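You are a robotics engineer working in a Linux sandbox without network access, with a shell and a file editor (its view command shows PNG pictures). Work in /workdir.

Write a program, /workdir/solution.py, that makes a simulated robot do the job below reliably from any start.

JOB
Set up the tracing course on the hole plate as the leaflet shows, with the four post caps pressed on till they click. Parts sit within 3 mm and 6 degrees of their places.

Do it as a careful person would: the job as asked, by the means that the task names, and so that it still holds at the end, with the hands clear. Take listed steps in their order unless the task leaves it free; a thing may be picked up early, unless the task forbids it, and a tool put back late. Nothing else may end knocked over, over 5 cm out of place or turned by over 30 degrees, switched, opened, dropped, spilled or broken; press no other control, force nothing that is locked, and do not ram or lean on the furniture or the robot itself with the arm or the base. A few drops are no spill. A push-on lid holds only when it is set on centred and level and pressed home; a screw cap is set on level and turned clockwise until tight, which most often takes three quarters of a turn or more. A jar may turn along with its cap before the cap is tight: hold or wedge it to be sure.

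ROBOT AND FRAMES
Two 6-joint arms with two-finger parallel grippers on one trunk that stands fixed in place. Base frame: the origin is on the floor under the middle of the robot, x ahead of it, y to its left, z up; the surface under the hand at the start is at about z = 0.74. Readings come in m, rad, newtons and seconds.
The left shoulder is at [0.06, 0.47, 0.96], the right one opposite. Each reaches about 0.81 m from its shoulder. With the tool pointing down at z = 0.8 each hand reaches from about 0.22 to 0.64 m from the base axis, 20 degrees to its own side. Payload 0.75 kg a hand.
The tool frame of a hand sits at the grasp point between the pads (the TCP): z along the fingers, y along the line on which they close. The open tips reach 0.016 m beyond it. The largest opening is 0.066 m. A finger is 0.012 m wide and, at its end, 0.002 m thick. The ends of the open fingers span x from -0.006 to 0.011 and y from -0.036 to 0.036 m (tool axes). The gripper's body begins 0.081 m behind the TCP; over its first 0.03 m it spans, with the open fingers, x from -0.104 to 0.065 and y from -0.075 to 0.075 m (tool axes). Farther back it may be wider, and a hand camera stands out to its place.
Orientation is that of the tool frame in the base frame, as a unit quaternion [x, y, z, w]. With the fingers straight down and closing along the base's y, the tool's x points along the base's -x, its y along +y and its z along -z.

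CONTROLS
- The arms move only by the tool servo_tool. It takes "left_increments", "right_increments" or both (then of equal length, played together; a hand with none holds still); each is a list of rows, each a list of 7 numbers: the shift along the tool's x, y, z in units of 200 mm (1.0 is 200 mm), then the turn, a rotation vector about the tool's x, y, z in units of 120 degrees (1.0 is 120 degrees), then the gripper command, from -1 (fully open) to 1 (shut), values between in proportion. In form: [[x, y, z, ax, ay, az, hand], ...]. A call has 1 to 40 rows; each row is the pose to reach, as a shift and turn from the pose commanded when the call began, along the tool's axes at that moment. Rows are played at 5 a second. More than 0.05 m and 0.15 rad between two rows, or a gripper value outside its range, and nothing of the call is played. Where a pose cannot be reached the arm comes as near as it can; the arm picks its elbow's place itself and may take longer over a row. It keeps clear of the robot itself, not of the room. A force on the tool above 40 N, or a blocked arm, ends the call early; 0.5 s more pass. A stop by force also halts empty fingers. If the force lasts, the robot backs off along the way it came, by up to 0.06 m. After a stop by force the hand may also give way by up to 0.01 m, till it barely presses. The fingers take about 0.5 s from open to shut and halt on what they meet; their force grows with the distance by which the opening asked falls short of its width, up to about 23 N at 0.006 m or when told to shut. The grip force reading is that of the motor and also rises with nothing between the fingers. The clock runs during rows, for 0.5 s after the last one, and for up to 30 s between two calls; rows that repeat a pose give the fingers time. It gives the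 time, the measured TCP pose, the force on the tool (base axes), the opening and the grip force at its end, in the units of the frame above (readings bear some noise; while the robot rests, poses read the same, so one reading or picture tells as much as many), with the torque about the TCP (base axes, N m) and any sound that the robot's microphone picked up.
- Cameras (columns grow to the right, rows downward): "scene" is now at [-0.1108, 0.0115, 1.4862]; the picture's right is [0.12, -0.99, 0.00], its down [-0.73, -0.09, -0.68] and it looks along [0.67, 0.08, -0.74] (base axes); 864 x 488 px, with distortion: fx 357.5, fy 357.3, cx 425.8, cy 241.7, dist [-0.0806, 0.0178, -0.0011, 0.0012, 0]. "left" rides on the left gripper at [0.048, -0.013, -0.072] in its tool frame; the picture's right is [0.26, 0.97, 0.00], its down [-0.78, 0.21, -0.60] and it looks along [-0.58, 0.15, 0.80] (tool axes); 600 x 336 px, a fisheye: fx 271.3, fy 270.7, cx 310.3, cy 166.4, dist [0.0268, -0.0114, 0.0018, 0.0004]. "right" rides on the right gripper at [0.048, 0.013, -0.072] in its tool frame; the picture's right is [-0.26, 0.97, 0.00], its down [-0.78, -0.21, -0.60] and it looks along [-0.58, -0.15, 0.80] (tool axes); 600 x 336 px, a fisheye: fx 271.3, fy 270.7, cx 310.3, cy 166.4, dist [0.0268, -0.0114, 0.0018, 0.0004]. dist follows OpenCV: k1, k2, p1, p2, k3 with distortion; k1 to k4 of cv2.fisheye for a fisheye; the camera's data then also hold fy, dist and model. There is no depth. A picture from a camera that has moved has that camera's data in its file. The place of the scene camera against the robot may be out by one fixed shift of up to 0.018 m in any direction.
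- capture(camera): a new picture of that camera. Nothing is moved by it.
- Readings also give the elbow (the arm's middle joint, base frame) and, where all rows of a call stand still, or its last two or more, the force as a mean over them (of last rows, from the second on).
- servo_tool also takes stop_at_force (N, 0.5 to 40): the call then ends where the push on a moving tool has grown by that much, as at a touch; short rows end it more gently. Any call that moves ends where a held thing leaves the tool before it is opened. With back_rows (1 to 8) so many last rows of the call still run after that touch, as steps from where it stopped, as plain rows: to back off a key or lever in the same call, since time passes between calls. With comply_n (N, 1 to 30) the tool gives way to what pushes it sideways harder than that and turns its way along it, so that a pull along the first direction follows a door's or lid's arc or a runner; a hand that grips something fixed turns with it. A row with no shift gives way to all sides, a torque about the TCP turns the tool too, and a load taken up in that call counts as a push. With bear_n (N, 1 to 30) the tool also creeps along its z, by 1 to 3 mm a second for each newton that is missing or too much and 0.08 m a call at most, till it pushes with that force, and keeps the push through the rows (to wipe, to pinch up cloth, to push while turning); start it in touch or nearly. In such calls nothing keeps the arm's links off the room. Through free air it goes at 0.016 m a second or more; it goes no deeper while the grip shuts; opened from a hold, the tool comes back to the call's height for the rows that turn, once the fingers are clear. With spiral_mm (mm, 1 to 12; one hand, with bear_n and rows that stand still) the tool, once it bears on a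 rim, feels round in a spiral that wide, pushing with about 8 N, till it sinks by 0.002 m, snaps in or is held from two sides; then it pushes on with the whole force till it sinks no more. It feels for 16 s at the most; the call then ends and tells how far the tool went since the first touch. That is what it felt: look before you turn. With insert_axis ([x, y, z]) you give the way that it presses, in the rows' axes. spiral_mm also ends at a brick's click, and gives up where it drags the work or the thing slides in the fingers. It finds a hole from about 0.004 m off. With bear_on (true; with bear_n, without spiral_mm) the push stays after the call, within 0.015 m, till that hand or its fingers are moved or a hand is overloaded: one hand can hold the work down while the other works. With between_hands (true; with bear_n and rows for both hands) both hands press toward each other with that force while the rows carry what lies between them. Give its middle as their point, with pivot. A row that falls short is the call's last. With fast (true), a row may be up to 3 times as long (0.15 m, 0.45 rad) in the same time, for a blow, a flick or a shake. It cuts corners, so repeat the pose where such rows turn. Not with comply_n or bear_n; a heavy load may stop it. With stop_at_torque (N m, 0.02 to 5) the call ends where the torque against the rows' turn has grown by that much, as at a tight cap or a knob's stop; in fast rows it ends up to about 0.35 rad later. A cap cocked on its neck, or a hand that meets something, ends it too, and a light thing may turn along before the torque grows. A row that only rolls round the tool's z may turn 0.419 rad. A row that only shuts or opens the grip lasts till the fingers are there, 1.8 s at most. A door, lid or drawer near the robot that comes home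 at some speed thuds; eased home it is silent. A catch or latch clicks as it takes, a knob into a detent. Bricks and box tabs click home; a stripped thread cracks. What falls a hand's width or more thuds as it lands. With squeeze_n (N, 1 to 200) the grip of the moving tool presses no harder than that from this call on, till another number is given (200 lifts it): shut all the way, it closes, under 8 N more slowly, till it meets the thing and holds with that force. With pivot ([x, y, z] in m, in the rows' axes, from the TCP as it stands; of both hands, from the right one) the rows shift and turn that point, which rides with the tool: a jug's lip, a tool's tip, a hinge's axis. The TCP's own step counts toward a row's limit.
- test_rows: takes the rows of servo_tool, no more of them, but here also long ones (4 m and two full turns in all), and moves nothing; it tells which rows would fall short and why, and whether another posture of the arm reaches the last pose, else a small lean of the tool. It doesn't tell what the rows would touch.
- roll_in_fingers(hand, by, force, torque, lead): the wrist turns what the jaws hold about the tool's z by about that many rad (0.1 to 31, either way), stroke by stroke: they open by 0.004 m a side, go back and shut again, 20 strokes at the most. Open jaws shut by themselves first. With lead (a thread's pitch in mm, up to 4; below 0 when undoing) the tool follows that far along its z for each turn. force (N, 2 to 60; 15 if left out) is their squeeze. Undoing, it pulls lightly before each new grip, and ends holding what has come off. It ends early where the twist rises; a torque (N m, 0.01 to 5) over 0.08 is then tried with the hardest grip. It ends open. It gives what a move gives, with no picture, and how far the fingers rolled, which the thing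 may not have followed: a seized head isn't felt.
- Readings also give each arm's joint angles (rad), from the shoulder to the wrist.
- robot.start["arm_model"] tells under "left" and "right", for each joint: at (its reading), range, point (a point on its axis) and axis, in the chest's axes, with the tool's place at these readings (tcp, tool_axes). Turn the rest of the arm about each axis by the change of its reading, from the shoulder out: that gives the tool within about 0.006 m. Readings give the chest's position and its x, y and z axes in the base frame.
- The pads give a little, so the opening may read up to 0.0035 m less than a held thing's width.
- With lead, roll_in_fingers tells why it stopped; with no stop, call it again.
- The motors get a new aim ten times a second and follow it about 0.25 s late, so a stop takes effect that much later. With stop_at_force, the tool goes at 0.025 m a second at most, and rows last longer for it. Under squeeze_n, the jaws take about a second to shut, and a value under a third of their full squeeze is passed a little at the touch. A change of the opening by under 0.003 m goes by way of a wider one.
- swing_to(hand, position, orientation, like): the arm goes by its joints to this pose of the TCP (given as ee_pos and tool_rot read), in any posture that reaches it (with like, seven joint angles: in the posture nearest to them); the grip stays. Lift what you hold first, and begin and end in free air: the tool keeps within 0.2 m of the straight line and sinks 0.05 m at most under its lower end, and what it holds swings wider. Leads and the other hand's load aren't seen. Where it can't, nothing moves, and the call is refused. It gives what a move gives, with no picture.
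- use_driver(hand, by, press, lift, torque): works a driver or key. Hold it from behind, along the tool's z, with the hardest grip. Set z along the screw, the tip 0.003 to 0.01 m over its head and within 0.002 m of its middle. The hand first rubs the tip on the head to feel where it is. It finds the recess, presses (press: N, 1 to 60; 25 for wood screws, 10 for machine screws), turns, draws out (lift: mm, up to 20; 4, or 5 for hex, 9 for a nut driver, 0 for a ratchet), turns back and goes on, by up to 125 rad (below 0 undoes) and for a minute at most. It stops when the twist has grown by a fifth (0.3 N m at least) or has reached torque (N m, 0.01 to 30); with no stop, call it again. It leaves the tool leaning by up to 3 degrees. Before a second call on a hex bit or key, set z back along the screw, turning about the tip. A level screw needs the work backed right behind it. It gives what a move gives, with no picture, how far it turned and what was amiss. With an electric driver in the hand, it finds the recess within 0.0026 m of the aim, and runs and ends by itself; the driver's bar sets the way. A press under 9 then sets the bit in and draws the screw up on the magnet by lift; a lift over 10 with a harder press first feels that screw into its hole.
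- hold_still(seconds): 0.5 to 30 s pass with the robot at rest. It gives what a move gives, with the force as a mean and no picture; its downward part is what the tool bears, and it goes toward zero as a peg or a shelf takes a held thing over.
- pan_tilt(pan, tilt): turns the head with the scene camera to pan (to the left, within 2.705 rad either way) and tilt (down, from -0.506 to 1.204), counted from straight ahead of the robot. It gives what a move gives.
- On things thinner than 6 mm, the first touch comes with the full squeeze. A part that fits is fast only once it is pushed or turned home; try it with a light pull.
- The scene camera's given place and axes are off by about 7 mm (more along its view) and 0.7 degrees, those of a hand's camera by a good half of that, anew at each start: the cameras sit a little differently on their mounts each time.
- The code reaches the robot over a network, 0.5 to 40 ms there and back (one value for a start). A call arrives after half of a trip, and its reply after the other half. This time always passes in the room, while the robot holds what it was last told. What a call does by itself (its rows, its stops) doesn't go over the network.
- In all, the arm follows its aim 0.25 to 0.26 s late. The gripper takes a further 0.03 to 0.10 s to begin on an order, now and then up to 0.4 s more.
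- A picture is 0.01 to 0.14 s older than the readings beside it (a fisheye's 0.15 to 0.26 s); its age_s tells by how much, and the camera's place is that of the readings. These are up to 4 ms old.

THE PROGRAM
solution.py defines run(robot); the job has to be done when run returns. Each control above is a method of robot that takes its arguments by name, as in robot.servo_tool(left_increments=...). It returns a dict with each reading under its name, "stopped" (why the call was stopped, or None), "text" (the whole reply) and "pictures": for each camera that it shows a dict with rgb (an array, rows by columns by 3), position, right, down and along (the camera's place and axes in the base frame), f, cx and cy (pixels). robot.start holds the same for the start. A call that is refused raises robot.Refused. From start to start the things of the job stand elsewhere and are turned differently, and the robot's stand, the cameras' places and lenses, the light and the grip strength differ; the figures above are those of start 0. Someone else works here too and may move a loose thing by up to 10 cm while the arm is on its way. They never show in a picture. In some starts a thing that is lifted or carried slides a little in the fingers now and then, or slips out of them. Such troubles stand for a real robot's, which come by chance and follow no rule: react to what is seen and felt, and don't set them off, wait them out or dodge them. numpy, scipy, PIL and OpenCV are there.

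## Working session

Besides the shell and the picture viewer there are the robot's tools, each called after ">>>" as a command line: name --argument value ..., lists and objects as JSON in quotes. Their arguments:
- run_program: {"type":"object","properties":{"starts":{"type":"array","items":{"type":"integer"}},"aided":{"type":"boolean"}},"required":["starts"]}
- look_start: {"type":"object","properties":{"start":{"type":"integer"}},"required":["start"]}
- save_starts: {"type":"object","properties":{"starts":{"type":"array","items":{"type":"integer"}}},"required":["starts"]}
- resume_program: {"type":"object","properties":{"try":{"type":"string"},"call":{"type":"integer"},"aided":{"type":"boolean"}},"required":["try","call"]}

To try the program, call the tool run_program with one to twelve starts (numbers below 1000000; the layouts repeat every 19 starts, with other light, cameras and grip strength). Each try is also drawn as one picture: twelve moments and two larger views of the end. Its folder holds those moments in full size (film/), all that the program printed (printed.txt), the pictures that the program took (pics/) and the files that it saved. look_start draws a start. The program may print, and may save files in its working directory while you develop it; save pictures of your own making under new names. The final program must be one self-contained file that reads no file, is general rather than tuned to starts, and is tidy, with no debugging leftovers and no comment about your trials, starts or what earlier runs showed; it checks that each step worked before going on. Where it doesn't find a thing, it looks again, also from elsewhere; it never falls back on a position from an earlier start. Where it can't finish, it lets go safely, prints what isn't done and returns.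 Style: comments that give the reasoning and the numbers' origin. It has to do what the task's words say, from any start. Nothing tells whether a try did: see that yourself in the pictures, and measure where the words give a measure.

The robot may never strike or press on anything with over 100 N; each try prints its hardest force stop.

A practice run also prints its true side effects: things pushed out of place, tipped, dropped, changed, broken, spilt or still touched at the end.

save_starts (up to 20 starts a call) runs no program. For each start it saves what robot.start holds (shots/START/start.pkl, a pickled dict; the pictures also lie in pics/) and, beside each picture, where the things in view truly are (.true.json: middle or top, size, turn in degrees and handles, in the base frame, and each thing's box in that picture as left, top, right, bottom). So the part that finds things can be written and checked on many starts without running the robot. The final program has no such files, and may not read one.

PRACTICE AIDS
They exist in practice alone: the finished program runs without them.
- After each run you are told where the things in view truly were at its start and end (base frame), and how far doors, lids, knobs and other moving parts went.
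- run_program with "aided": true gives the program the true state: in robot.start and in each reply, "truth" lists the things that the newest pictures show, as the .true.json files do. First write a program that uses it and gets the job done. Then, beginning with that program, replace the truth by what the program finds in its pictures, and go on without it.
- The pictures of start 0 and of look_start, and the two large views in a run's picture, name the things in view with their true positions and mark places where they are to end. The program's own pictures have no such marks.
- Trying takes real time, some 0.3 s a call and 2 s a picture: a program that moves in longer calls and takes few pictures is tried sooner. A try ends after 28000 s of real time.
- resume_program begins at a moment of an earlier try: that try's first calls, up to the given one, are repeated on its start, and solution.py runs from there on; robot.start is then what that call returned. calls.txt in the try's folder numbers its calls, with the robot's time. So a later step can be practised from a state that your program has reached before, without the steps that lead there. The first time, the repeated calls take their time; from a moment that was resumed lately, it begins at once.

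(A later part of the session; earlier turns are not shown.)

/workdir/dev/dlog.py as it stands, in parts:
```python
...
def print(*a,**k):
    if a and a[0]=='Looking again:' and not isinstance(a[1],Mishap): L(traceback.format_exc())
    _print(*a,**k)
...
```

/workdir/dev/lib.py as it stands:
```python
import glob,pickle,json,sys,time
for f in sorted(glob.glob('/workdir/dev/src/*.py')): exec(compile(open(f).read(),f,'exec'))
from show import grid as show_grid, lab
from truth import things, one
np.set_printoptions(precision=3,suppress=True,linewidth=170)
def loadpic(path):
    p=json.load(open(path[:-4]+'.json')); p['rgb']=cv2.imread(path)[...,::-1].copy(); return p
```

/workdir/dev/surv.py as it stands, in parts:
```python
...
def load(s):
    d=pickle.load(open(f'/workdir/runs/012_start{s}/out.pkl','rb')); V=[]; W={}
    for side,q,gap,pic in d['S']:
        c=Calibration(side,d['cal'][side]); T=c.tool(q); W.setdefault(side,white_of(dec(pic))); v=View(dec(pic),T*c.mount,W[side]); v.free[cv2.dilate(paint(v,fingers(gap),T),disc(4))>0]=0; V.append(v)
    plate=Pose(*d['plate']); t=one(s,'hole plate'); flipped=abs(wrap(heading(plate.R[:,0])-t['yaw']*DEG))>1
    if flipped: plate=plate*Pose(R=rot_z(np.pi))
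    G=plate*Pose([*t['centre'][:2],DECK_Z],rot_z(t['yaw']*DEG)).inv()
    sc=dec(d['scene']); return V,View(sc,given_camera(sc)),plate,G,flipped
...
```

```bash
cd /workdir/runs; ls 021_start21; cat 021_start21/printed.txt | head -20; python3 - <<'E'
import json,glob
f=sorted(glob.glob('/workdir/shots/7/pics/*scene*.true.json'))[0]
print(json.dumps(json.load(open(f)))[:3000])
E
```

```text
calls.txt
film
film.png
log.txt
out.pkl
pics
printed.txt
solution.py
Looking again: the zigzag contour does not sit in the fingers as it should
Looking again: no post is to be seen
Looking again: no post is to be seen
Looking again: the post is not where it was
Looking again: the post is not where it was
Looking again: no post is to be seen
Looking again: the post is not where it was
Not done: post at E4, zigzag contour at B4-E4, wave contour at B1-E1, arch contour at B1-B4, ring at E1, ring at E4, cap at B1, cap at E1, cap at B4, cap at E4
{"time_s": 0.0, "things": [{"name": "hole plate", "centre": [0.572, -0.053, 0.753], "size": [0.25, 0.18, 0.027], "yaw": 105.0, "tilt": 0, "foot_top_z": [0.74, 0.767], "box": [332, 238, 445, 321]}, {"name": "gauge ball", "centre": [0.479, -0.555, 0.773], "size": [0.02, 0.02, 0.066], "yaw": 42.0, "tilt": 0, "foot_top_z": [0.74, 0.806], "box": [573, 251, 585, 270]}, {"name": "teach point", "centre": [0.376, -0.201, 0.775], "size": [0.02, 0.02, 0.07], "yaw": -53.0, "tilt": 0, "foot_top_z": [0.74, 0.81], "box": [459, 310, 468, 329]}, {"name": "finish cone", "centre": [0.622, -0.509, 0.75], "size": [0.02, 0.02, 0.058], "yaw": 2.0, "tilt": 90, "foot_top_z": [0.738, 0.762]}, {"name": "course post", "centre": [0.615, -0.255, 0.784], "size": [0.018, 0.018, 0.072], "yaw": -90.0, "tilt": 0, "foot_top_z": [0.748, 0.82], "box": [453, 233, 460, 252]}, {"name": "course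 post", "centre": [0.615, -0.305, 0.784], "size": [0.018, 0.018, 0.072], "yaw": -90.0, "tilt": 0, "foot_top_z": [0.748, 0.82], "box": [470, 230, 477, 248]}, {"name": "course post", "centre": [0.615, -0.355, 0.784], "size": [0.018, 0.018, 0.072], "yaw": -90.0, "tilt": 0, "foot_top_z": [0.748, 0.82]}, {"name": "course post", "centre": [0.615, -0.405, 0.784], "size": [0.018, 0.018, 0.072], "yaw": -90.0, "tilt": 0, "foot_top_z": [0.748, 0.82]}, {"name": "wave contour", "centre": [0.625, 0.22, 0.801], "size": [0.142, 0.022, 0.062], "yaw": -90.0, "tilt": 0, "foot_top_z": [0.77, 0.832], "box": [253, 258, 298, 283]}, {"name": "zigzag contour", "centre": [0.515, 0.22, 0.803], "size": [0.142, 0.022, 0.065], "yaw": -90.0, "tilt": 0, "foot_top_z": [0.77, 0.835], "box": [248, 289, 309, 317]}, {"name": "arch contour", "centre": [0.57, 0.22, 0.806], "size": [0.142, 0.022, 0.072], "yaw": -90.0, "tilt": 0, "foot_top_z": [0.77, 0.842], "box": [251, 271, 306, 299]}, {"name": "spacer ring", "centre": [0.447, 0.255, 0.766], "size": [0.02, 0.02, 0.008], "yaw": -90.0, "tilt": 0, "foot_top_z": [0.762, 0.77], "box": [258, 330, 269, 340]}, {"name": "spacer ring", "centre": [0.447, 0.185, 0.766], "size": [0.02, 0.02, 0.008], "yaw": -90.0, "tilt": 0, "foot_top_z": [0.762, 0.77], "box": [289, 324, 299, 334]}, {"name": "post cap", "centre": [0.455, -0.255, 0.771], "size": [0.018, 0.018, 0.018], "yaw": -90.0, "tilt": 0, "foot_top_z": [0.762, 0.78], "box": [471, 286, 479, 295]}, {"name": "post cap", "centre": [0.455, -0.305, 0.771], "size": [0.018, 0.018, 0.018], "yaw": -90.0, "tilt": 0, "foot_top_z": [0.762, 0.78], "box": [491, 282, 498, 291]}, {"name": "post cap", "centre": [0.455, -0.355, 0.771], "size": [0.018, 0.018, 0.018], "yaw": -90.0, "tilt": 0, "foot_top_z": [0.762, 0.78], "box": [508, 278, 517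, 287]}]}
```

```bash
cd /workdir/runs; ls | tr '\n' ' ' | cut -c1-1500; echo; for f in 01[4-9]_*/log.txt 02*_*/log.txt; do awk -v f=$f '/^t=/{cur=substr($0,1,75)} /MISHAP.*(left the tool|slipped|does not sit|stopped)/{print substr(f,1,11), cur, "|", substr($0,10,110)}' $f; done
```

```text
002_start1 003_start2 004_start2 005_start2 006_start2 007_start2 008_start3 009_start6 010_start13 011_start13 012_start0 012_start1 012_start10 012_start15 012_start16 012_start18 012_start4 012_start5 012_start7 012_start8 013_start3 014_start0 014_start1 014_start10 014_start18 014_start2 014_start4 015_start0 015_start4 016_start0 016_start4 017_start0 017_start4 018_start0 019_start0 020_start0 020_start1 020_start16 020_start2 020_start3 020_start5 020_start6 020_start8 021_start21 021_start23 021_start26 021_start28 021_start29 021_start30 021_start31 021_start32 021_start33 021_start34 021_start36 021_start37 

014_start10 t=167 zigzag contour at B4-E4 left tilt 40 pad [-30.    0.    7.5] cost 2.2 |  the left arm was stopped: stopped in row 4 (left hand): the held thing left the tool; the commanded pose is n
020_start2/ t=883 stage post right tilt 30 pad [ 0.  0. 33.] cost 0.3 from [ 573 -249   |  the right arm was stopped: stopped in row 1 (right hand): the force on the tool passed its limit at 40 N (the
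021_start21 t=391 zigzag contour at B4-E4 left tilt 50 pad [-10.    0.    1.5] cost 2.8 |  the zigzag contour does not sit in the fingers as it should
021_start29 t=166 zigzag contour at B4-E4 left tilt 50 pad [ 0.  0. 61.] cost 3.9 from  |  the left arm was stopped: stopped in row 4 (left hand): the held thing left the tool; the commanded pose is n
021_start34 t=665 wave contour at B1-E1 right tilt 10 pad [ 0.  0. 32.] cost 1.0 from [ |  the right arm was stopped: stopped in row 6 (right hand): the held thing left the tool; the commanded pose is
021_start36 t=523 wave contour at B1-E1 left tilt 25 pad [-10.    0.    1.5] cost 1.2 f |  the wave contour does not sit in the fingers as it should
```

```bash
cd /workdir/runs; awk '/^t=.*(zigzag|wave|arch)/{p=1} p' 021_start34/log.txt | cut -c1-230 | head -64
```

```text
t=475 zigzag contour at B4-E4 left tilt 10 pad [0.  0.  1.5] cost 0.8 from [511 247 769] to [493  62 792] q [ 23  41  83  12  52 -76] [46 56 49 -8 68 50] open [31. 36.]
    #78 spot [-0.5 -0.6 -1.3] [-0.7  0.2  0. ] 0.82
    #79 spot [0.7 0.6 1.2] [ 0.  -0.2  0.2] 0.66
    #80 inhand [0.  0.2 0.3] [-0.   0.1 -0.1] 0.63 gap 21.2
    #80 plate (array([-0.3, -0.3]), 0.09, 4)
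    #81 inhand [-0.  -0.   0.2] [-0.   0.2  0. ] 0.62 gap 21.2
    #81 seat [ 0.  -0.2 -0.1] holes 2 nb [ 0.3 -0.2 -0.2]
      thread aim [ 0.  0. 22.] got [ 0.4  0.3 21.6] sink 28.0 rot [ 0.7  0.7 -0.1] F [-4  6  1] 0.0,-0.2,3.3|0 0.4,0.3,-0.4|-0
    #82 inhand [-0.3 -0.   0.4] [ 0.1 -0.1  0.1] 0.58 gap 21.1
      press aim [ 0.1  0.3 -2.5] got [ 0.4 -0.1 -0.1] sink 28.0 rot [1.2 0.7 0. ] F [-3  1  9] -0.1,0.0,17.7|-1 0.8,-0.9,14.3|3 -1.6,1.2,4.9|-1 0.5,-1.0,2.5|0 0.3,-0.3,2.5|2 0.4,-0.4,2.4|3 0.3,-0.4,2.4|7
    #83 plate (array([0.1, 0.1]), -0.11, 4)
    #83 seat [ 0.1 -0.1 -0.2] holes 4 nb [ 0.3 -0.2 -0.1]
    #83 check [ 0.6  0.1 -2.5] [ 0.7 -0.1 -0. ] 0.72
!! MISHAP the zigzag contour is not home
    #89 plate (array([-0.1, -0.3]), 0.01, 4)
    #88 plate None
    #90 plate (array([-0.1, -0.7]), 0.01, 5)
    #97 plate (array([-0.1, -0.8]), 0.09, 5)
survey #100 plate [494.    1.4 762. ] 1.4 front 0.295 back 0.659 boards [([482.5, -270.6], 0), ([530.9, 246.6], -2)]
    arch c [566, 246, 770]; wave c [621, 244, 770]; zigzag [492, 61, 793]; cap [404, -346, 761]; cap [402, -246, 762]; cap [403, -296, 762]; cap [402, -196, 762]; ring [444, 284, 762]; ring [453, 223, 762]
t=634 zigzag contour at B4-E4 left tilt 25 pad [-10.    0.    1.5] cost 0.6 from [492  61 793] to [492  61 792] q [ 51  48  69 -26  50  67] [ 51  48  68 -26  51  66] open [36. 36.]
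    #100 spot [ 0.4  0.3 -2.3] [ 1.2 -0.5 -0.3] 0.66
    #101 spot [-1.5  0.1  0.7] [ 0.2  0.1 -0.2] 0.55
      press aim [-1.1  0.2 -2.5] got [-0.5 -0.7 -1.1] sink 28.0 rot [ 1.2 -1.1 -0.1] F [ 0 -1 11] 0.2,-0.7,1.7|0 0.7,-1.1,1.8|1 0.9,-1.0,1.6|2 0.7,-1.2,1.4|1 0.7,-1.2,1.4|2 0.8,-1.1,1.4|2 0.7,-0.9,1.4|6
    #102 plate (array([-0.3,  0.2]), 0.12, 5)
    #102 seat [ 0.2 -0.1 -0.2] holes 5 nb [ 0.4 -0.1 -0.2]
    #102 check [ 0.3 -0.6  0.2] [ 0.6  0.3 -0. ] 0.71
t=688 stage wave contour left tilt 25 pad [ 0.  0. 32.] cost 1.5 from [621 244 770] to [ 330 -120  740] q [ 14  59  45  26  72 -85] [ 62  60  49  15  50 -36] open [19. 19.]
    #103 spot [-0.1 -1.9 -0.5] [-0.1  0.7 -0.3] 0.71
    #104 spot [0.1 1.5 0.5] [ 0.1 -0.4  0.5] 0.66
    #105 inhand [0.1 0.2 1.1] [ 0.7 -2.4  0.5] 0.79 gap 4.0
      press aim [ 0.   0.  -2.5] got [ 1.1  0.8 -0.2] sink 0.0 rot [ 0.2 -0.2  0.1] F [-7 13  8] 0.9,-0.9,2.5|-0 1.0,-1.3,2.5|1 1.0,-1.8,2.2|2 0.8,-1.1,2.3|5
    #106 spot [ 0.3 -1.8 -0.4] [ 0.5 -0.1  0.6] 0.63
t=665 wave contour at B1-E1 right tilt 10 pad [ 0.  0. 32.] cost 1.0 from [ 330 -122  741] to [495 -58 792] q [ 49  30 105  11  38 -50] [46 55 45 -7 73 46] open [19. 19.]
    #107 spot [-0.   1.  -0.5] [ 0.1  0.2 -0.3] 0.60
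    #108 spot [-0.4 -1.1 -0.3] [-0.3 -0.4 -0.1] 0.59
    #109 spot [ 0.2  0.6 -0.3] [ 0.3 -0.   0.2] 0.58
      >> 755.1 ['stopped in row 6 (right hand): the held thing left the tool; the commanded pose is now the measured one']
!! MISHAP the right arm was stopped: stopped in row 6 (right hand): the held thing left the tool; the commanded pose is now the measured one
    #114 plate (array([0.1, 0.1]), -0.08, 5)
    #115 plate (array([0.1, 0.3]), 0.04, 2)
    #116 plate (array([0.1, 0. ]), -0.09, 3)
    #117 plate None
survey #126 plate [493.8   1.7 762. ] 1.5 front 0.293 back 0.659 boards [([482.1, -270.7], 0), ([531.2, 246.6], -2)]
    arch c [566, 246, 770]; wave c [331, -116, 739]; cap [404, -346, 761]; cap [403, -246, 762]; cap [402, -296, 761]; cap [402, -196, 762]; ring [444, 284, 762]; ring [453, 223, 762]
t=812 wave contour at B1-E1 right tilt 25 pad [ 0.  0. 32.] cost 1.4 from [ 331 -116  739] to [495 -58 792] q [ 44  27 117  55  22 -92] [ 49  47  64 -23  54  59] open [19. 19.]
    #126 spot [-0.6  1.1  0.3] [-1.   0.7 -1.4] 0.44
    #127 spot [ 0.2  3.9 -0.6] [-1.5  0.6  0. ] 0.51
    #128 spot [0.  0.3 0.1] [-0.1  0.2 -0.1] 0.52
    #129 inhand [ 3.  -0.6 -0.5] [ 0.7 -1.1 -0.5] 0.75 gap 4.0
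    #129 plate (array([ 0.2, -0.2]), 0.01, 5)
    #130 inhand [ 0.3 -0.1 -0.5] [-0.   0.   0.1] 0.73 gap 4.0
    #130 seat [ 0.4  0.2 -0.1] holes 5 nb [ 1.3  0.5 -1.2]
      thread aim [ 0.  0. 22.] got [ 0.7 -0.  26.3] sink 28.0 rot [-0.6  0.2 -0.1] F [-7 -7  7] 0.1,0.3,6.7|2 -0.5,-0.2,4.1|4 0.7,0.0,4.3|6
    #131 inhand [ 0.6  0.1 -0.5] [-0.7 -0.1 -0. ] 0.67 gap 4.0
    #132 inhand [0.5 0.1 0.9] [ 0.7 -2.1  0.2] 0.75 gap 4.0
    #132 seat [0.2 0.3 0.1] holes 5 nb [ 1.6  0.6 -1.4]
      settle rot [ 0.2 -1.6 -0.1] -0.3,0.4,2.2|1 -1.2,-1.5,-1.1|-2 -0.5,-0.6,-0.7|-1
      thread aim [-0.6  0.  22. ] got [ 1.3  1.  26.6] sink 28.0 rot [ 0.2 -2.   0.2] F [1 2 8] 0.6,0.3,5.3|1 1.8,1.2,4.6|2 1.9,1.1,4.6|4
    #133 inhand [-0.5 -0.5 -1.6] [-0.1  2.3 -0.2] 0.74 gap 4.0
    #134 inhand [ 0.2  0.  -0.4] [ 0.3  0.1 -0.2] 0.75 gap 4.0
    #134 seat [0.3 0.2 0.4] holes 5 nb [ 1.2  0.7 -1.5]
      thread aim [-0.3  0.  22. ] got [ 0.2  0.6 24. ] sink 28.0 rot [-0.5  0.5  0.4] F [-8 -7  6] -0.2,0.3,4.6|1 0.2,0.8,2.2|2 0.5,0.6,2.0|5
    #135 inhand [ 0.1  0.  -0.5] [0.1 0.3 0.1] 0.75 gap 4.0
```

```bash
cd /workdir/dev; cp -r src /tmp/src_021; cat ed.py; cat t_plan.py; cat t_sv2.py; cat tb.py | head -50; awk '/^t=.*cap at/{p=1} p' ../runs/021_start33/log.txt | grep -v "plate (\|review" | cut -c1-250 | sed -n '1,60p' | grep -n "press\|MISHAP\|^t=\|inhand\|thread"
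```

```text
def sub(p,*pairs):
    s=open('/workdir/dev/src/'+p).read()
    for a,b in zip(pairs[::2],pairs[1::2]):
        assert s.count(a)==1,(p,s.count(a),a); s=s.replace(a,b)
    open('/workdir/dev/src/'+p,'w').write(s)
def between(p,a,b,new):
    s=open('/workdir/dev/src/'+p).read(); i=s.index(a); j=s.index(b,i) if b else len(s)
    open('/workdir/dev/src/'+p,'w').write(s[:i]+new+s[j:])
from tb import *
cals={s:Calibration(s) for s in SIDES}
def desc(legs):
    if legs is None: return 'NONE'
    return '>'.join('%s%d'%(l.side[0].upper(),round(l.grip.tilt/DEG))+('w' if l.grip.width<0.01 else '@%d,%d'%tuple(l.grip.pad[[0,2]]*1000) if l.grip.width>0.021 else '') for l in legs)+'(%.1f)'%(sum(l.cost-LEG_COST for l in legs))
for s in map(int,sys.argv[1:]):
    b=truth_bench(s); free=list(b.parts); out=[]; t0=time.time()
    for st in COURSE:
        c=[p for p in free if p.kind is st.kind]
        if not c: out.append('?'); continue
        p=min(c,key=lambda p:np.linalg.norm(p.pose.p-b.plate.p)); t1=time.time(); legs=Planner(b,cals,p).route(b.place(st)); free.remove(p); p.pose=b.place(st)
        out.append(st.kind.name[:2]+':'+desc(legs)+('[%.0fs]'%(time.time()-t1) if time.time()-t1>5 else ''))
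    print(s,'%.0fs'%(time.time()-t0),' '.join(out),flush=True)
from rv import *
for name in sys.argv[1:]:
    name,_,ev=name.partition(':'); d=loadrun(name); e=d['events'][int(ev or 0)]; t0=time.time()
    views=[mkview(s) for s in d['shots'][e['n']-16:e['n']]]
    b=Bench(Pose(*e['plate'])); sv=Survey(views,b,[]); b.boards=sv.boards(); b.front=sv.front_edge()
    b.parts=[Part(KINDS[p[0]],Pose(*p[1])) for p in e['parts'] if p[2] is not None]; n0=len(b.parts)
    for kind in (ARCH,WAVE,ZIGZAG,START_CONE,FINISH_CONE,BALL,TEACH,CAP,RING,POST):
        lacking=sum(s.kind is kind for s in COURSE)-sum(p.kind is kind for p in b.parts)
        if lacking: b.parts+=sv.find(kind,b.parts,lacking)
    print(name,ev,'%.0fs'%(time.time()-t0),'front %.3f'%b.front,'filled',[k for k,h in HOLES.items() if sv.is_filled(b.plate.to_world(h))],len(b.parts),'; '.join('%s %s%s'%(p.kind.name[:4],(p.pose.p/MM).round().astype(int).tolist(),'' if is_upright(p.pose) else 'L%d'%(heading(p.pose.R[:,2])/DEG)) for p in b.parts[n0:] if p.kind.pegged),flush=True)
from lib import *
KINDS={k.name:k for k in (START_CONE,FINISH_CONE,BALL,TEACH,ZIGZAG,WAVE,ARCH)}; KINDS.update({'course post':POST,'spacer ring':RING,'post cap':CAP})
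def truth_bench(s):
    T=things(s); p=one(s,'hole plate'); plate=Pose([*p['centre'][:2],DECK_Z],rot_z(p['yaw']*DEG))
    posts=[t for t in T if t['name']=='course post']; B=Pose([*np.mean([t['centre'][:2] for t in posts],0),DECK_Z],rot_z((posts[0]['yaw']+90)*DEG))*Pose([-0.081,0,0])
    t=one(s,'arch contour'); A=Pose([*t['centre'][:2],DECK_Z],rot_z((t['yaw']+90)*DEG))*Pose([-0.034,0,0])
    if s==5: A=Pose([0.475,0.268,DECK_Z],rot_z(4*DEG))
    b=Bench(plate); b.boards=[A,B]; b.front=B.p[0]-0.125-0.08
    for t in T:
        k=KINDS.get(t['name'])
        if k is None or k is CAP: continue
        if t['tilt']>20:
            R=rot_z(LY.get(s,t['yaw'])*DEG)@rot_y(np.pi/2); pose=Pose(np.array(t['centre'])-R[:,2]*k.height/2,R); pose.p[2]=TABLE_Z+0.01
        else: pose=Pose([*t['centre'][:2],t['foot_top_z'][0]+(0.002 if s==5 and k is WAVE else 0)],rot_z(t['yaw']*DEG))
        b.parts.append(Part(k,pose))
    b.parts+=[Part(CAP,B*Pose([-0.08,y,0])) for y in (-.075,-.025,.025,.075)]
    b.complete(); return b
LY={1:183,16:181,4:183,7:-88,18:117}
def lying():
    from surv import load
    for s,k in ((1,BALL),(16,BALL),(4,FINISH_CONE),(7,FINISH_CONE),(18,START_CONE)):
        V,sc,plate,G,fl=load(s); S=Survey([V[k] for k in (0,3,8,11)]+V[16:28],(0.22,0.74),(-0.66,0.5)); B=S.boards(); decks=[(plate,PLATE_SIZE)]+[(b,BOARD_SIZE) for b in B]
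        P=S.find(k,decks,[],1); print(s,[(p.middle,heading(p.pose.R[:,2])/DEG,p.pose.R[2,2]) for p in P],one(s,k.name))
if __name__=='__main__': lying()
1:t=650 cap at E1 right tilt 20 pad [ 0.  0. 10.] cost 0.2 from [ 412 -258  762] to [515 -14 809] q [ 31  22 122  -2  15   3] [44 56 45  3 59 -9] open [32. 32.]
5:    #123 inhand [ 1.5  0.4 -0.8] [-0.   0.1 -0. ] 0.71 gap 16.8
6:    #124 inhand [-0.8  0.3  0.6] [0.1 0.  0. ] 0.71 gap 16.8
8:      thread aim [0. 0. 5.] got [-0.8  0.1  0.8] sink 11.0 rot [ 0.2  0.7 -0.2] F [-8 -8  1] 0.1,0.3,5.4|2 1.0,0.8,2.2|3 -0.6,-0.6,-4.2|3
10:      press aim [-0.8  0.1 -8. ] got [ 1.5 -0.9 -0.6] sink 11.0 rot [-0.1  0.4  0.1] F [-8 -8  4] 2.2,1.2,7.4|2
13:t=858 cap at E4 right tilt 10 pad [ 0.  0. 10.] cost 0.0 from [ 411 -308  762] to [399  24 809] q [ 24  22 120   2  28  -8] [55 53 50  1 67 -7] open [32. 32.]
16:    #128 inhand [ 0.2  0.6 -0.3] [-0.2  0.2 -0. ] 0.63 gap 16.0
17:    #129 inhand [-0.3  0.3  0.6] [0.  0.1 0. ] 0.59 gap 15.9
19:      thread aim [0. 0. 5.] got [-1.5 -0.6  1.3] sink 11.0 rot [-0.1  1.  -0.2] F [ -8 -10   0] 0.2,1.1,6.2|2 0.3,0.6,1.4|2 -0.2,-1.6,-3.7|-0
21:      press aim [-1.5 -0.6 -8. ] got [ 0.6 -0.8 -0.2] sink 11.0 rot [-0.1  0.5 -0.3] F [0 1 4] 0.3,0.6,8.6|1 1.2,1.7,7.8|3
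24:t=894 cap at B1 right tilt 10 pad [ 0.  0. 10.] cost 0.3 from [ 410 -358  762] to [ 476 -128  809] q [ 18  20 124   1  26  -3] [ 36  45  65  11  69 -90] open [32. 32.]
27:    #133 inhand [ 1.6  0.3 -1.4] [ 0.1  0.2 -0. ] 0.62 gap 15.9
28:    #134 inhand [-0.6  0.1  0.7] [-0.1  0.2 -0. ] 0.60 gap 15.9
30:      thread aim [0. 0. 5.] got [-0.1  0.1  4.7] sink 11.0 rot [1.  0.5 0.3] F [-1 -1  2] 1.2,0.9,6.8|2 -1.0,-0.6,0.9|1 0.0,-0.1,-0.3|1
32:      press aim [-0.1  0.1 -8. ] got [ 1.2 -1.  -2. ] sink 11.0 rot [0.8 0.6 0.5] F [0 1 8] 0.4,0.1,8.7|1 1.5,1.0,7.5|3 0.1,1.6,6.0|6
35:t=934 cap at B4 right tilt 15 pad [ 0.  0. 10.] cost 0.2 from [ 413 -406  762] to [363 -90 809] q [ 10  17 130   0  17   0] [54 28 97 -8 41 27] open [32. 32.]
39:    #139 inhand [ 3.1 -0.3 -3.4] [-0.1  0.1  0. ] 0.66 gap 16.9
40:    #140 inhand [-0.2 -0.5  0.7] [ 0.2  0.1 -0. ] 0.62 gap 16.9
42:      thread aim [0. 0. 5.] got [2.1 0.7 6.8] sink 11.0 rot [-0.1  0.8  0.3] F [-4 -6 10] 0.5,0.7,5.8|1 0.8,1.1,2.2|2 0.7,1.4,2.1|3 1.4,1.7,1.8|6
43:      press aim [ 2.1  0.7 -8. ] got [3.5 1.1 3.1] sink 11.0 rot [-0.5  1.5  0.2] F [-4 -5 25] 1.4,1.2,14.8|9 1.9,1.9,14.9|11 0.8,1.4,14.4|14 1.3,1.7,13.8|16 1.1,1.1,12.2|17 1.1,1.1,11.9|20 1.0,1.1,11.1|22
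46:!! MISHAP the cap is not home
49:t=1036 cap at B4 right tilt 30 pad [ 0.  0. 10.] cost 0.6 from [363 -90 813] to [364 -90 809] q [ 54  22 111 -20  18  29] [ 54  23 111 -20  17  30] open [32. 32.]
53:      press aim [ 0.3  1.1 -8. ] got [ 1.8 -1.1 -1. ] sink 11.0 rot [0.4 2.1 1.3] F [ -4 -10  29] 0.9,0.5,9.9|1 1.2,0.7,8.4|3 1.9,0.0,7.9|5 2.2,-0.1,7.8|8 2.6,0.2,7.6|11 2.7,-0.1,7.3|13 2.6,-0.3,7.2|16 2.6,-0.5,7.2|19 2.5,-0.6,7.0|22
56:!! MISHAP the cap is not home
59:t=1119 cap at B4 right tilt 15 pad [ 0.  0. 12.] cost 1.0 from [364 -91 810] to [363 -91 809] q [53 28 97 -8 41 27] [54 28 97 -8 41 27] open [32. 32.]
```

```bash
cd /workdir/dev; cat > t_ih.py <<'E'
import sys,glob,re,collections,numpy as np
np.set_printoptions(precision=1,suppress=True,linewidth=200)
C=collections.defaultdict(list)
for f in sorted(sum([glob.glob(f'/workdir/runs/{a}_*/log.txt') for a in sys.argv[1:]],[])):
    cur=None
    for l in open(f):
        m=re.match(r't=\d+ (stage )?(\w+).*?(left|right) tilt (-?\d+) pad \[(.*?)\]',l)
        if m:
            k=m[2]; pad=[float(x) for x in m[5].split()]
            if k in('zigzag','wave','arch'): k='wire' if pad[2]>20 else 'bar'
            elif k in('start','finish','gauge','teach'): k='pin'
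            cur=dict(k=k,tilt=int(m[4]),d=[],f=f.split('/')[3],name=l[:28]); C[k].append(cur)
        elif cur is not None:
            m=re.search(r'#(\d+) inhand \[(.*?)\] \[(.*?)\] (\S+)',l)
            if m: cur['d'].append([float(x) for x in (m[2]+' '+m[3]).split()]+[int(m[1])])
            if 'thread aim' in l or 'press aim' in l or 'MISHAP' in l: cur=None
for k,v in C.items():
    t=np.array([np.sum(c['d'],0)[:6] for c in v if c['d']]); print(k,len(t),'mean',t.mean(0),'sd',t.std(0))
    for c in v:
        if c['d']:
            s=np.sum(c['d'],0)[:6]
            if np.linalg.norm(s[:3])>3 or np.linalg.norm(s[3:])>4: print('    ',c['f'],c['name'],c['tilt'],np.array(c['d']).tolist())
E
python3 t_ih.py 021
```

```text
pin 49 mean [-0.3  0.3  0.3  0.1 -0.2 -0. ] sd [0.6 0.6 0.7 0.6 1.  0. ]
     021_start33 t=258 gauge ball at D3 right 35 [[-0.8, 1.0, 0.7, 0.8, 1.5, -0.0, 44.0], [-1.3, 0.7, 0.8, 0.6, -0.4, 0.0, 45.0]]
post 49 mean [-0.2  0.1 -0.1  0.   0.9  0. ] sd [0.4 0.5 0.4 0.6 0.5 0. ]
bar 18 mean [-0.4  0.3  0.4  0.1  0.3  0. ] sd [1.3 0.4 0.8 0.5 0.8 0.3]
     021_start31 t=170 zigzag contour at B4-E 5 [[-3.8, 0.3, 3.0, -0.1, 3.5, 0.8, 78.0], [-0.5, 0.1, -0.0, 0.1, -0.2, 0.1, 79.0]]
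ring 15 mean [ 0.4  0.2 -0.1  0.  -0.1  0. ] sd [1.  0.4 0.9 0.2 0.4 0. ]
cap 25 mean [ 0.6  0.1 -0.5  0.   0.1  0. ] sd [0.7 0.4 0.7 0.2 0.3 0. ]
     021_start33 t=934 cap at B4 right tilt 1 15 [[3.1, -0.3, -3.4, -0.1, 0.1, 0.0, 139.0], [-0.2, -0.5, 0.7, 0.2, 0.1, -0.0, 140.0]]
wire 14 mean [ 0.2  0.3  0.4  0.3 -0.5  0. ] sd [2.6 0.8 1.3 1.2 1.3 0.4]
     021_start26 t=592 zigzag contour at B4-E 45 [[-2.8, 0.6, 1.8, 0.1, 0.1, 0.2, 86.0], [0.3, 0.2, -0.2, 0.2, 0.1, -0.0, 87.0]]
     021_start30 t=704 arch contour at B1-B4  40 [[6.5, -0.6, -2.1, -0.9, 1.5, -0.2, 109.0], [0.0, -0.0, -0.2, -0.1, -0.1, -0.0, 110.0]]
     021_start31 t=568 stage wave contour lef 40 [[-4.9, 1.4, -0.7, 1.6, 0.6, 0.1, 89.0]]
     021_start34 t=812 wave contour at B1-E1  25 [[3.0, -0.6, -0.5, 0.7, -1.1, -0.5, 129.0], [0.3, -0.1, -0.5, -0.0, 0.0, 0.1, 130.0]]
```

```bash
cd /workdir/dev; cat > t_ct.py <<'E'
import sys,glob,re,collections,numpy as np
for f in sorted(sum([glob.glob(f'/workdir/runs/{a}_*/log.txt') for a in sys.argv[1:]],[])):
    cur=None; out=[]
    for l in list(open(f))+['t=0 x left tilt 0 pad [0]']:
        m=re.match(r't=\d+ (stage )?(\w+).*?(left|right) tilt (-?\d+) pad \[(.*?)\]',l)
        if m:
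            if cur and len(cur)>1: print(' '.join(cur))
            cur=None
            if m[2] in('zigzag','wave','arch') and not m[1]: cur=[f.split('/')[3][4:].replace('start','')+' '+m[2][0]+m[3][0].upper()+m[4]+('w' if float(m[5].split()[2])>20 else 'b')]
        elif cur is not None:
            m=re.search(r'(thread|press) aim \[.*?\] got \[(.*?)\] sink (\S+) rot \[(.*?)\]',l)
            if m:
                g=[float(x) for x in m[2].split()]; r=[float(x) for x in m[4].split()]
                cur.append(('|' if m[1]=='thread' else '=> ')+'%.1f,%.1f,y%.1f,z%.0f'%(g[0],g[1],r[2],g[2]-(float(m[3]) if m[1]=='thread' else 0))); want=m[1]=='thread'
            m=re.search(r'inhand \[(.*?)\] \[(.*?)\]',l)
            if m and len(cur)>1 and want: cur.append('s%.0f'%float(m[2].split()[1])); want=False
            if 'MISHAP' in l: cur.append('!')
E
python3 t_ct.py 021
```

```text
21 zL50b |0.3,-0.5,y-0.1,z-8 s9 |-0.8,0.8,y0.0,z-7 s9 ! ! !
23 zL5b |-1.7,1.4,y-0.1,z-9 s0 => -0.5,0.4,y-0.2,z-0
23 wL35b |-0.4,0.7,y0.2,z-7 s0 => -0.0,-0.4,y0.0,z-1
23 aL5b |-1.3,-1.8,y0.0,z-7 s0 => 0.1,-1.2,y0.0,z-1
26 zL45w |0.7,1.0,y-0.0,z-4 s-0 |-1.1,-0.4,y-0.2,z-10 s-4 => 1.8,-0.2,y0.0,z-1 ! ! ! ! ! ! !
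28 zL45b |-1.0,-1.2,y-0.1,z-10 s0 => -0.6,-0.0,y-0.1,z-0
28 wL5b |0.2,0.2,y0.2,z-7 s-5 => -1.8,0.6,y-0.1,z-2
28 aL5b |0.2,-0.2,y-0.1,z-6 s-0 => 0.6,-0.4,y-0.1,z-1
29 zL50w !
29 zL45b |-0.1,0.0,y-0.0,z-8 s0 => -0.1,-0.7,y-0.5,z1
29 wL5b |-0.2,0.2,y0.2,z-6 s0 => 0.4,-1.1,y0.3,z-1
29 aL20b |-1.3,-0.6,y0.2,z-8 s0 => -0.0,-0.3,y0.5,z-0
30 zL20w |-0.7,-0.8,y-0.1,z-6 s0 => -0.5,-0.6,y-0.2,z-2
30 wR45w |0.0,0.3,y0.3,z-6 s-1 => 1.2,-1.0,y0.0,z1
30 aL40w |1.2,-1.3,y-0.3,z-1 s2 |2.4,-1.1,y-1.1,z-1 s2 |2.5,-1.3,y-1.3,z-1 s3 |-0.3,0.2,y-1.1,z-6 s1 => 3.9,0.5,y-1.0,z0
31 zL5b |0.2,-1.8,y-0.0,z2 s0 |-1.2,-0.2,y-0.0,z-6 s5 |-1.7,0.4,y0.5,z-7 s0 => 0.7,-0.5,y0.4,z-0
31 wR5w |1.1,0.4,y-0.0,z-6 s-1 => 1.3,1.1,y0.2,z-0
31 aL5b |-0.2,-0.2,y-0.2,z-7 s0 => 0.7,-0.2,y-0.1,z-0
32 zL45b |-0.3,-0.5,y0.0,z-6 s-0 => 0.4,0.1,y0.2,z-1
32 wL15b |-2.0,0.2,y-0.0,z-11 s0 => -0.2,0.5,y-0.2,z-2
32 aL15b |-1.1,1.6,y0.1,z-7 s-6 |-0.5,0.5,y-0.8,z-8 s0 => 1.3,0.4,y-0.8,z-2
33 zL10b |-0.4,-1.6,y0.0,z-10 s-9 |-1.0,-0.3,y0.5,z-1 s-0 |-0.4,-1.4,y0.5,z-10 s-0 => 0.2,-0.0,y0.5,z-1
33 wR10w |0.5,-0.4,y-0.0,z-6 s-4 |0.1,0.8,y0.4,z-6 s-4 |-2.0,1.3,y-0.9,z-9 s-2 => -0.3,0.9,y-0.5,z2
33 aL45w |1.1,-2.5,y-0.2,z1 s-0 |1.8,-1.1,y-0.1,z3 s0 |-3.8,-4.3,y-0.2,z-5 s10 |-5.0,-3.3,y-0.3,z-4 s-5 |-1.5,1.6,y0.9,z-12 s6 => -10.2,-0.9,y-0.3,z-0
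34 zL10b |0.4,0.3,y-0.1,z-6 s-0 => 0.4,-0.1,y0.0,z-0 !
34 zL25b => -0.5,-0.7,y-0.1,z-1
34 wR10w !
34 wR25w |0.7,-0.0,y-0.1,z-2 s-0 |1.3,1.0,y0.2,z-1 s2 |0.2,0.6,y0.4,z-4 s0 => 3.1,1.9,y0.7,z24 ! ! ! ! ! !
36 zR30w |0.4,1.7,y-0.1,z1 s-1 |-1.5,-1.1,y0.1,z-6 s-1 => 0.2,-2.8,y-0.0,z0
36 wL25b |-0.5,-0.2,y-0.2,z-7 s7 |-0.5,1.0,y-0.5,z-1 s-0 |-2.4,-1.0,y0.1,z-6 s-5 |-1.7,-0.9,y0.6,z-7 s-5 |-1.2,-1.9,y0.1,z-7 s6 |-2.3,-1.4,y-0.4,z-8 s-3 |-1.8,-1.8,y-0.3,z-10 s13 ! !
```

```bash
cd /workdir/dev; awk '/^t=.*arch contour at/{p=1} /^t=.*ring/{p=0} p' ../runs/021_start33/log.txt | cut -c1-200; awk '/^t=.*wave contour at/{p=1} /MISHAP/{if(p)exit} p' ../runs/021_start36/log.txt | cut -c1-150
```

```text
t=585 arch contour at B1-B4 left tilt 45 pad [ 0.   0.  68.5] cost 2.2 from [530 218 769] to [ 420 -108  800] q [  13   38   86   55   57 -108] [ 67  57  44 -42  54  67] open [19. 19.]
    #96 spot [-1.  -0.3 -0.4] [-0.2  0.3  0.2] 0.67
    #97 spot [-0.1  1.2  1. ] [-0.3 -0.1  0.2] 0.70
    #98 inhand [-1.   2.3  0.4] [ 2.4 -0.7  0.1] 0.73 gap 3.9
    #98 plate (array([ 1. , -1.5]), 0.02, 4)
    #99 inhand [ 0.2 -0.1  0.1] [-0.1  0.3  0. ] 0.72 gap 3.9
    #99 seat [-0.2  0.  -0. ] holes 3 nb [ 1.   0.7 -0.5]
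      thread aim [ 0.  0. 14.] got [ 1.1 -2.5 20.7] sink 20.0 rot [ 0.   0.4 -0.2] F [ 1 -2  5] -0.6,-1.8,8.2|2 1.0,-2.1,7.6|4 0.3,-2.7,6.7|4
    #100 inhand [0.8 0.3 2. ] [ 0.5 -0.1 -0.1] 0.73 gap 3.9
    #101 inhand [-0.2  0.1  0.6] [ 0.2  0.5 -0. ] 0.75 gap 3.9
    #101 seat [-0.5  0.2  0.2] holes 3 nb [ 0.2  0.7 -0.3]
      thread aim [-0.3  0.3 14. ] got [ 1.8 -1.1 22.7] sink 20.0 rot [ 0.7  0.3 -0.1] F [ 0 -1  9] 0.7,-1.5,9.0|0 1.2,-1.9,8.9|2 0.9,-1.0,8.8|3 1.6,-1.9,8.7|5
    #102 inhand [-1.1 -0.  -0.1] [0.  0.2 0.1] 0.73 gap 3.9
    #103 inhand [ 0.3 -0.2 -0.8] [-0.2 -0.7 -0. ] 0.75 gap 3.9
    #103 seat [-0.5  0.   0.4] holes 3 nb [-0.1  0.5 -0. ]
      thread aim [-1.2  0.6 14. ] got [-3.8 -4.3 15.2] sink 20.0 rot [ 1.3 -1.7 -0.2] F [-5  4 11] 0.5,-1.3,7.0|2 0.6,-1.1,6.2|4 -1.4,-2.5,4.7|5 -4.3,-3.0,1.8|6 -3.9,-3.8,1.2|7
    #104 inhand [-7.9  2.1 -2.7] [ 1.7  9.9 -0.4] 0.43 gap 3.9
    #105 inhand [6.1 2.2 5.3] [ 1.8 -8.4  0.4] 0.71 gap 3.9
    #105 seat [-0.2  0.2  0.2] holes 3 nb [ 0.9  0.1 -0.1]
      thread aim [-1.2  0.6 14. ] got [-5.  -3.3 16.4] sink 20.0 rot [ 1.5 -0.7 -0.3] F [-5  6 10] -1.0,-0.7,8.9|2 -0.3,-1.6,7.9|3 -2.4,-2.2,5.9|5 -4.5,-2.3,3.5|6 -4.8,-2.5,2.4|9
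    #106 inhand [ 5.1  2.2 -0.5] [ 1.7 -4.9  0.4] 0.77 gap 3.9
    #107 inhand [2.7 1.1 0.2] [ 0.8 -0.9  0.2] 0.78 gap 3.9
    #107 seat [-0.5  0.   0.5] holes 5 nb [0.2 0.1 0.1]
      thread aim [-0.6  0.  14. ] got [-1.5  1.6  8.3] sink 20.0 rot [0.7 0.8 0.9] F [-6 11  0] 0.5,0.3,5.6|0 1.7,-1.8,5.0|2 -0.3,1.8,-5.7|-1
    #108 inhand [-8.9 -1.6 -2.3] [-1.3  6.2 -0.8] 0.68 gap 3.9
      press aim [-10.2   0.2  -2.5] got [-10.2  -0.9  -0.1] sink 20.0 rot [ 0.3  6.6 -0.3] F [-6 11  8] 0.6,-0.8,5.4|0 0.3,-2.2,3.7|0 -0.1,-1.3,2.9|1 0.4,-1.6,2.7|2 -0.3,-1.0,2.4|5
    #109 plate (array([-0.2,  0.2]), -0.16, 6)
    #109 seat [-0.5 -0.1  0.6] holes 6 nb [ 0.9 -0.2 -0.5]
    #109 check [ 0.  -0.4 -0.2] [ 0.1  0.1 -0. ] 0.72
t=523 wave contour at B1-E1 left tilt 25 pad [-10.    0.    1.5] cost 1.2 from [565 209 770] to [440 -49 792] q [ 18  50  68  29  57 -89] [ 47  59  45
    #85 spot [-0.5 -0.4  0.5] [ 0.1  0.5 -0. ] 0.77
    #86 spot [ 0.4  0.7 -0. ] [-0.4 -0.5  0.1] 0.64
    #87 inhand [0.8 0.7 0.1] [ 0.6  0.1 -0.1] 0.65 gap 21.2
    #87 plate (array([0.7, 1.2]), 0.17, 7)
    #88 inhand [ 0.2  0.1 -0.2] [ 0.1 -0.1 -0. ] 0.64 gap 21.2
    #88 seat [-0.2  0.1  0.4] holes 5 nb [ 0.2 -0.   0.5]
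      thread aim [ 0.  0. 22.] got [-0.5 -0.2 20.6] sink 28.0 rot [-0.8  0.7 -0.2] F [-10  11   3] -0.2,0.8,4.1|0 0.8,-0.0,1.9|1 -0.1,0.5,-1.4|-1
    #89 inhand [-0.5  0.  -1.1] [-0.3  7.2  0.4] 0.58 gap 21.2
    #90 inhand [-0.1 -0.1  0.3] [-0.  -0.2  0. ] 0.61 gap 21.2
    #90 seat [-0.2  0.4  0.2] holes 5 nb [ 0.2 -0.1  0.4]
      thread aim [-1.3  0.3 22. ] got [-0.5  1.  27.4] sink 28.0 rot [-0.2  0.2 -0.5] F [-4  4  8] -0.5,0.1,5.7|0 1.0,-0.9,5.5|3 0.6,-0.7,5.4|6
    #91 inhand [ 0.   0.1 -0.2] [ 0.  -0.1 -0. ] 0.59 gap 21.2
    #92 inhand [-0.1 -0.1  0.2] [-0.  -0.2 -0. ] 0.62 gap 21.2
    #92 seat [-0.2  0.2  0.5] holes 4 nb [0.1 0.1 0.6]
      thread aim [-2.1 -0.3 22. ] got [-2.4 -1.  21.8] sink 28.0 rot [-1.4  0.5  0.1] F [-4  6  3] 0.6,0.4,5.5|-0 0.9,-1.2,5.0|2 -0.6,0.4,-0.2|2
    #93 inhand [0.5 0.  1. ] [ 0.  -4.9  0. ] 0.66 gap 21.2
    #94 inhand [-0.   0.   0.1] [ 0.1 -1.  -0.1] 0.65 gap 21.2
    #94 seat [-0.1  0.3  0.3] holes 5 nb [ 0.2 -0.   0.5]
      thread aim [-1.8 -0.6 22. ] got [-1.7 -0.9 21. ] sink 28.0 rot [-0.5  0.2  0.6] F [-3  3  2] -0.3,0.2,5.6|-0 1.8,-1.5,4.8|2 -0.4,-0.0,-1.0|2
    #95 inhand [ 0.5 -0.   1.1] [-0.1 -5.2  0.1] 0.66 gap 21.2
    #96 inhand [ 0.2  0.  -0.2] [ 0.  -0.4  0. ] 0.66 gap 21.2
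    #96 seat [-0.  -0.2  0.3] holes 4 nb [0.1 0.  0.6]
      thread aim [-1.2 -1.8 22. ] got [-1.2 -1.9 20.9] sink 28.0 rot [-0.4  0.6  0.1] F [-10  12   3] 0.8,-0.6,4.6|0 -0.1,-0.1,-1.1|-1
    #97 inhand [-0.9 -0.  -0.5] [0.1 6.2 0.1] 0.63 gap 21.2
    #98 inhand [-1.  -0.  -4.1] [ 0.9 13.1  0.7] 0.55 gap 21.3
    #98 seat [-0.2  0.3  0.2] holes 5 nb [0.3 0.  0.4]
      thread aim [-1.8 -1.5 22. ] got [-2.3 -1.4 20. ] sink 28.0 rot [-0.   0.  -0.4] F [ 1 -2  2] 2.4,-1.6,8.6|2 0.2,-0.3,3.0|2 0.8,-0.3,1.7|3 0.2,0.
    #99 inhand [-0.   0.1  3.6] [ 0.2 -3.4 -0. ] 0.61 gap 21.3
    #100 inhand [ 0.1 -0.  -0.1] [-0.   0.  -0.2] 0.64 gap 21.2
    #100 seat [0.2 0.3 0.5] holes 4 nb [-0.   0.2  0.6]
      thread aim [-1.5 -1.5 22. ] got [-1.8 -1.8 18.5] sink 28.0 rot [-0.3 -0.1 -0.3] F [-3  4  3] 0.7,-0.5,5.4|1 1.7,-2.1,4.9|3 -0.3,0.3,-3.5|1
    #101 inhand [-1.  -0.3 -2. ] [-1.1 13.4 -1.1] 0.70 gap 21.2
```

```bash
cd /workdir/dev; python3 rv.py 021_start33 99 103 108 p; cp /tmp/g.png /tmp/g1.png; python3 rv.py 021_start36 88 89 93 97 98 101 p
```

```text
(no output)
```

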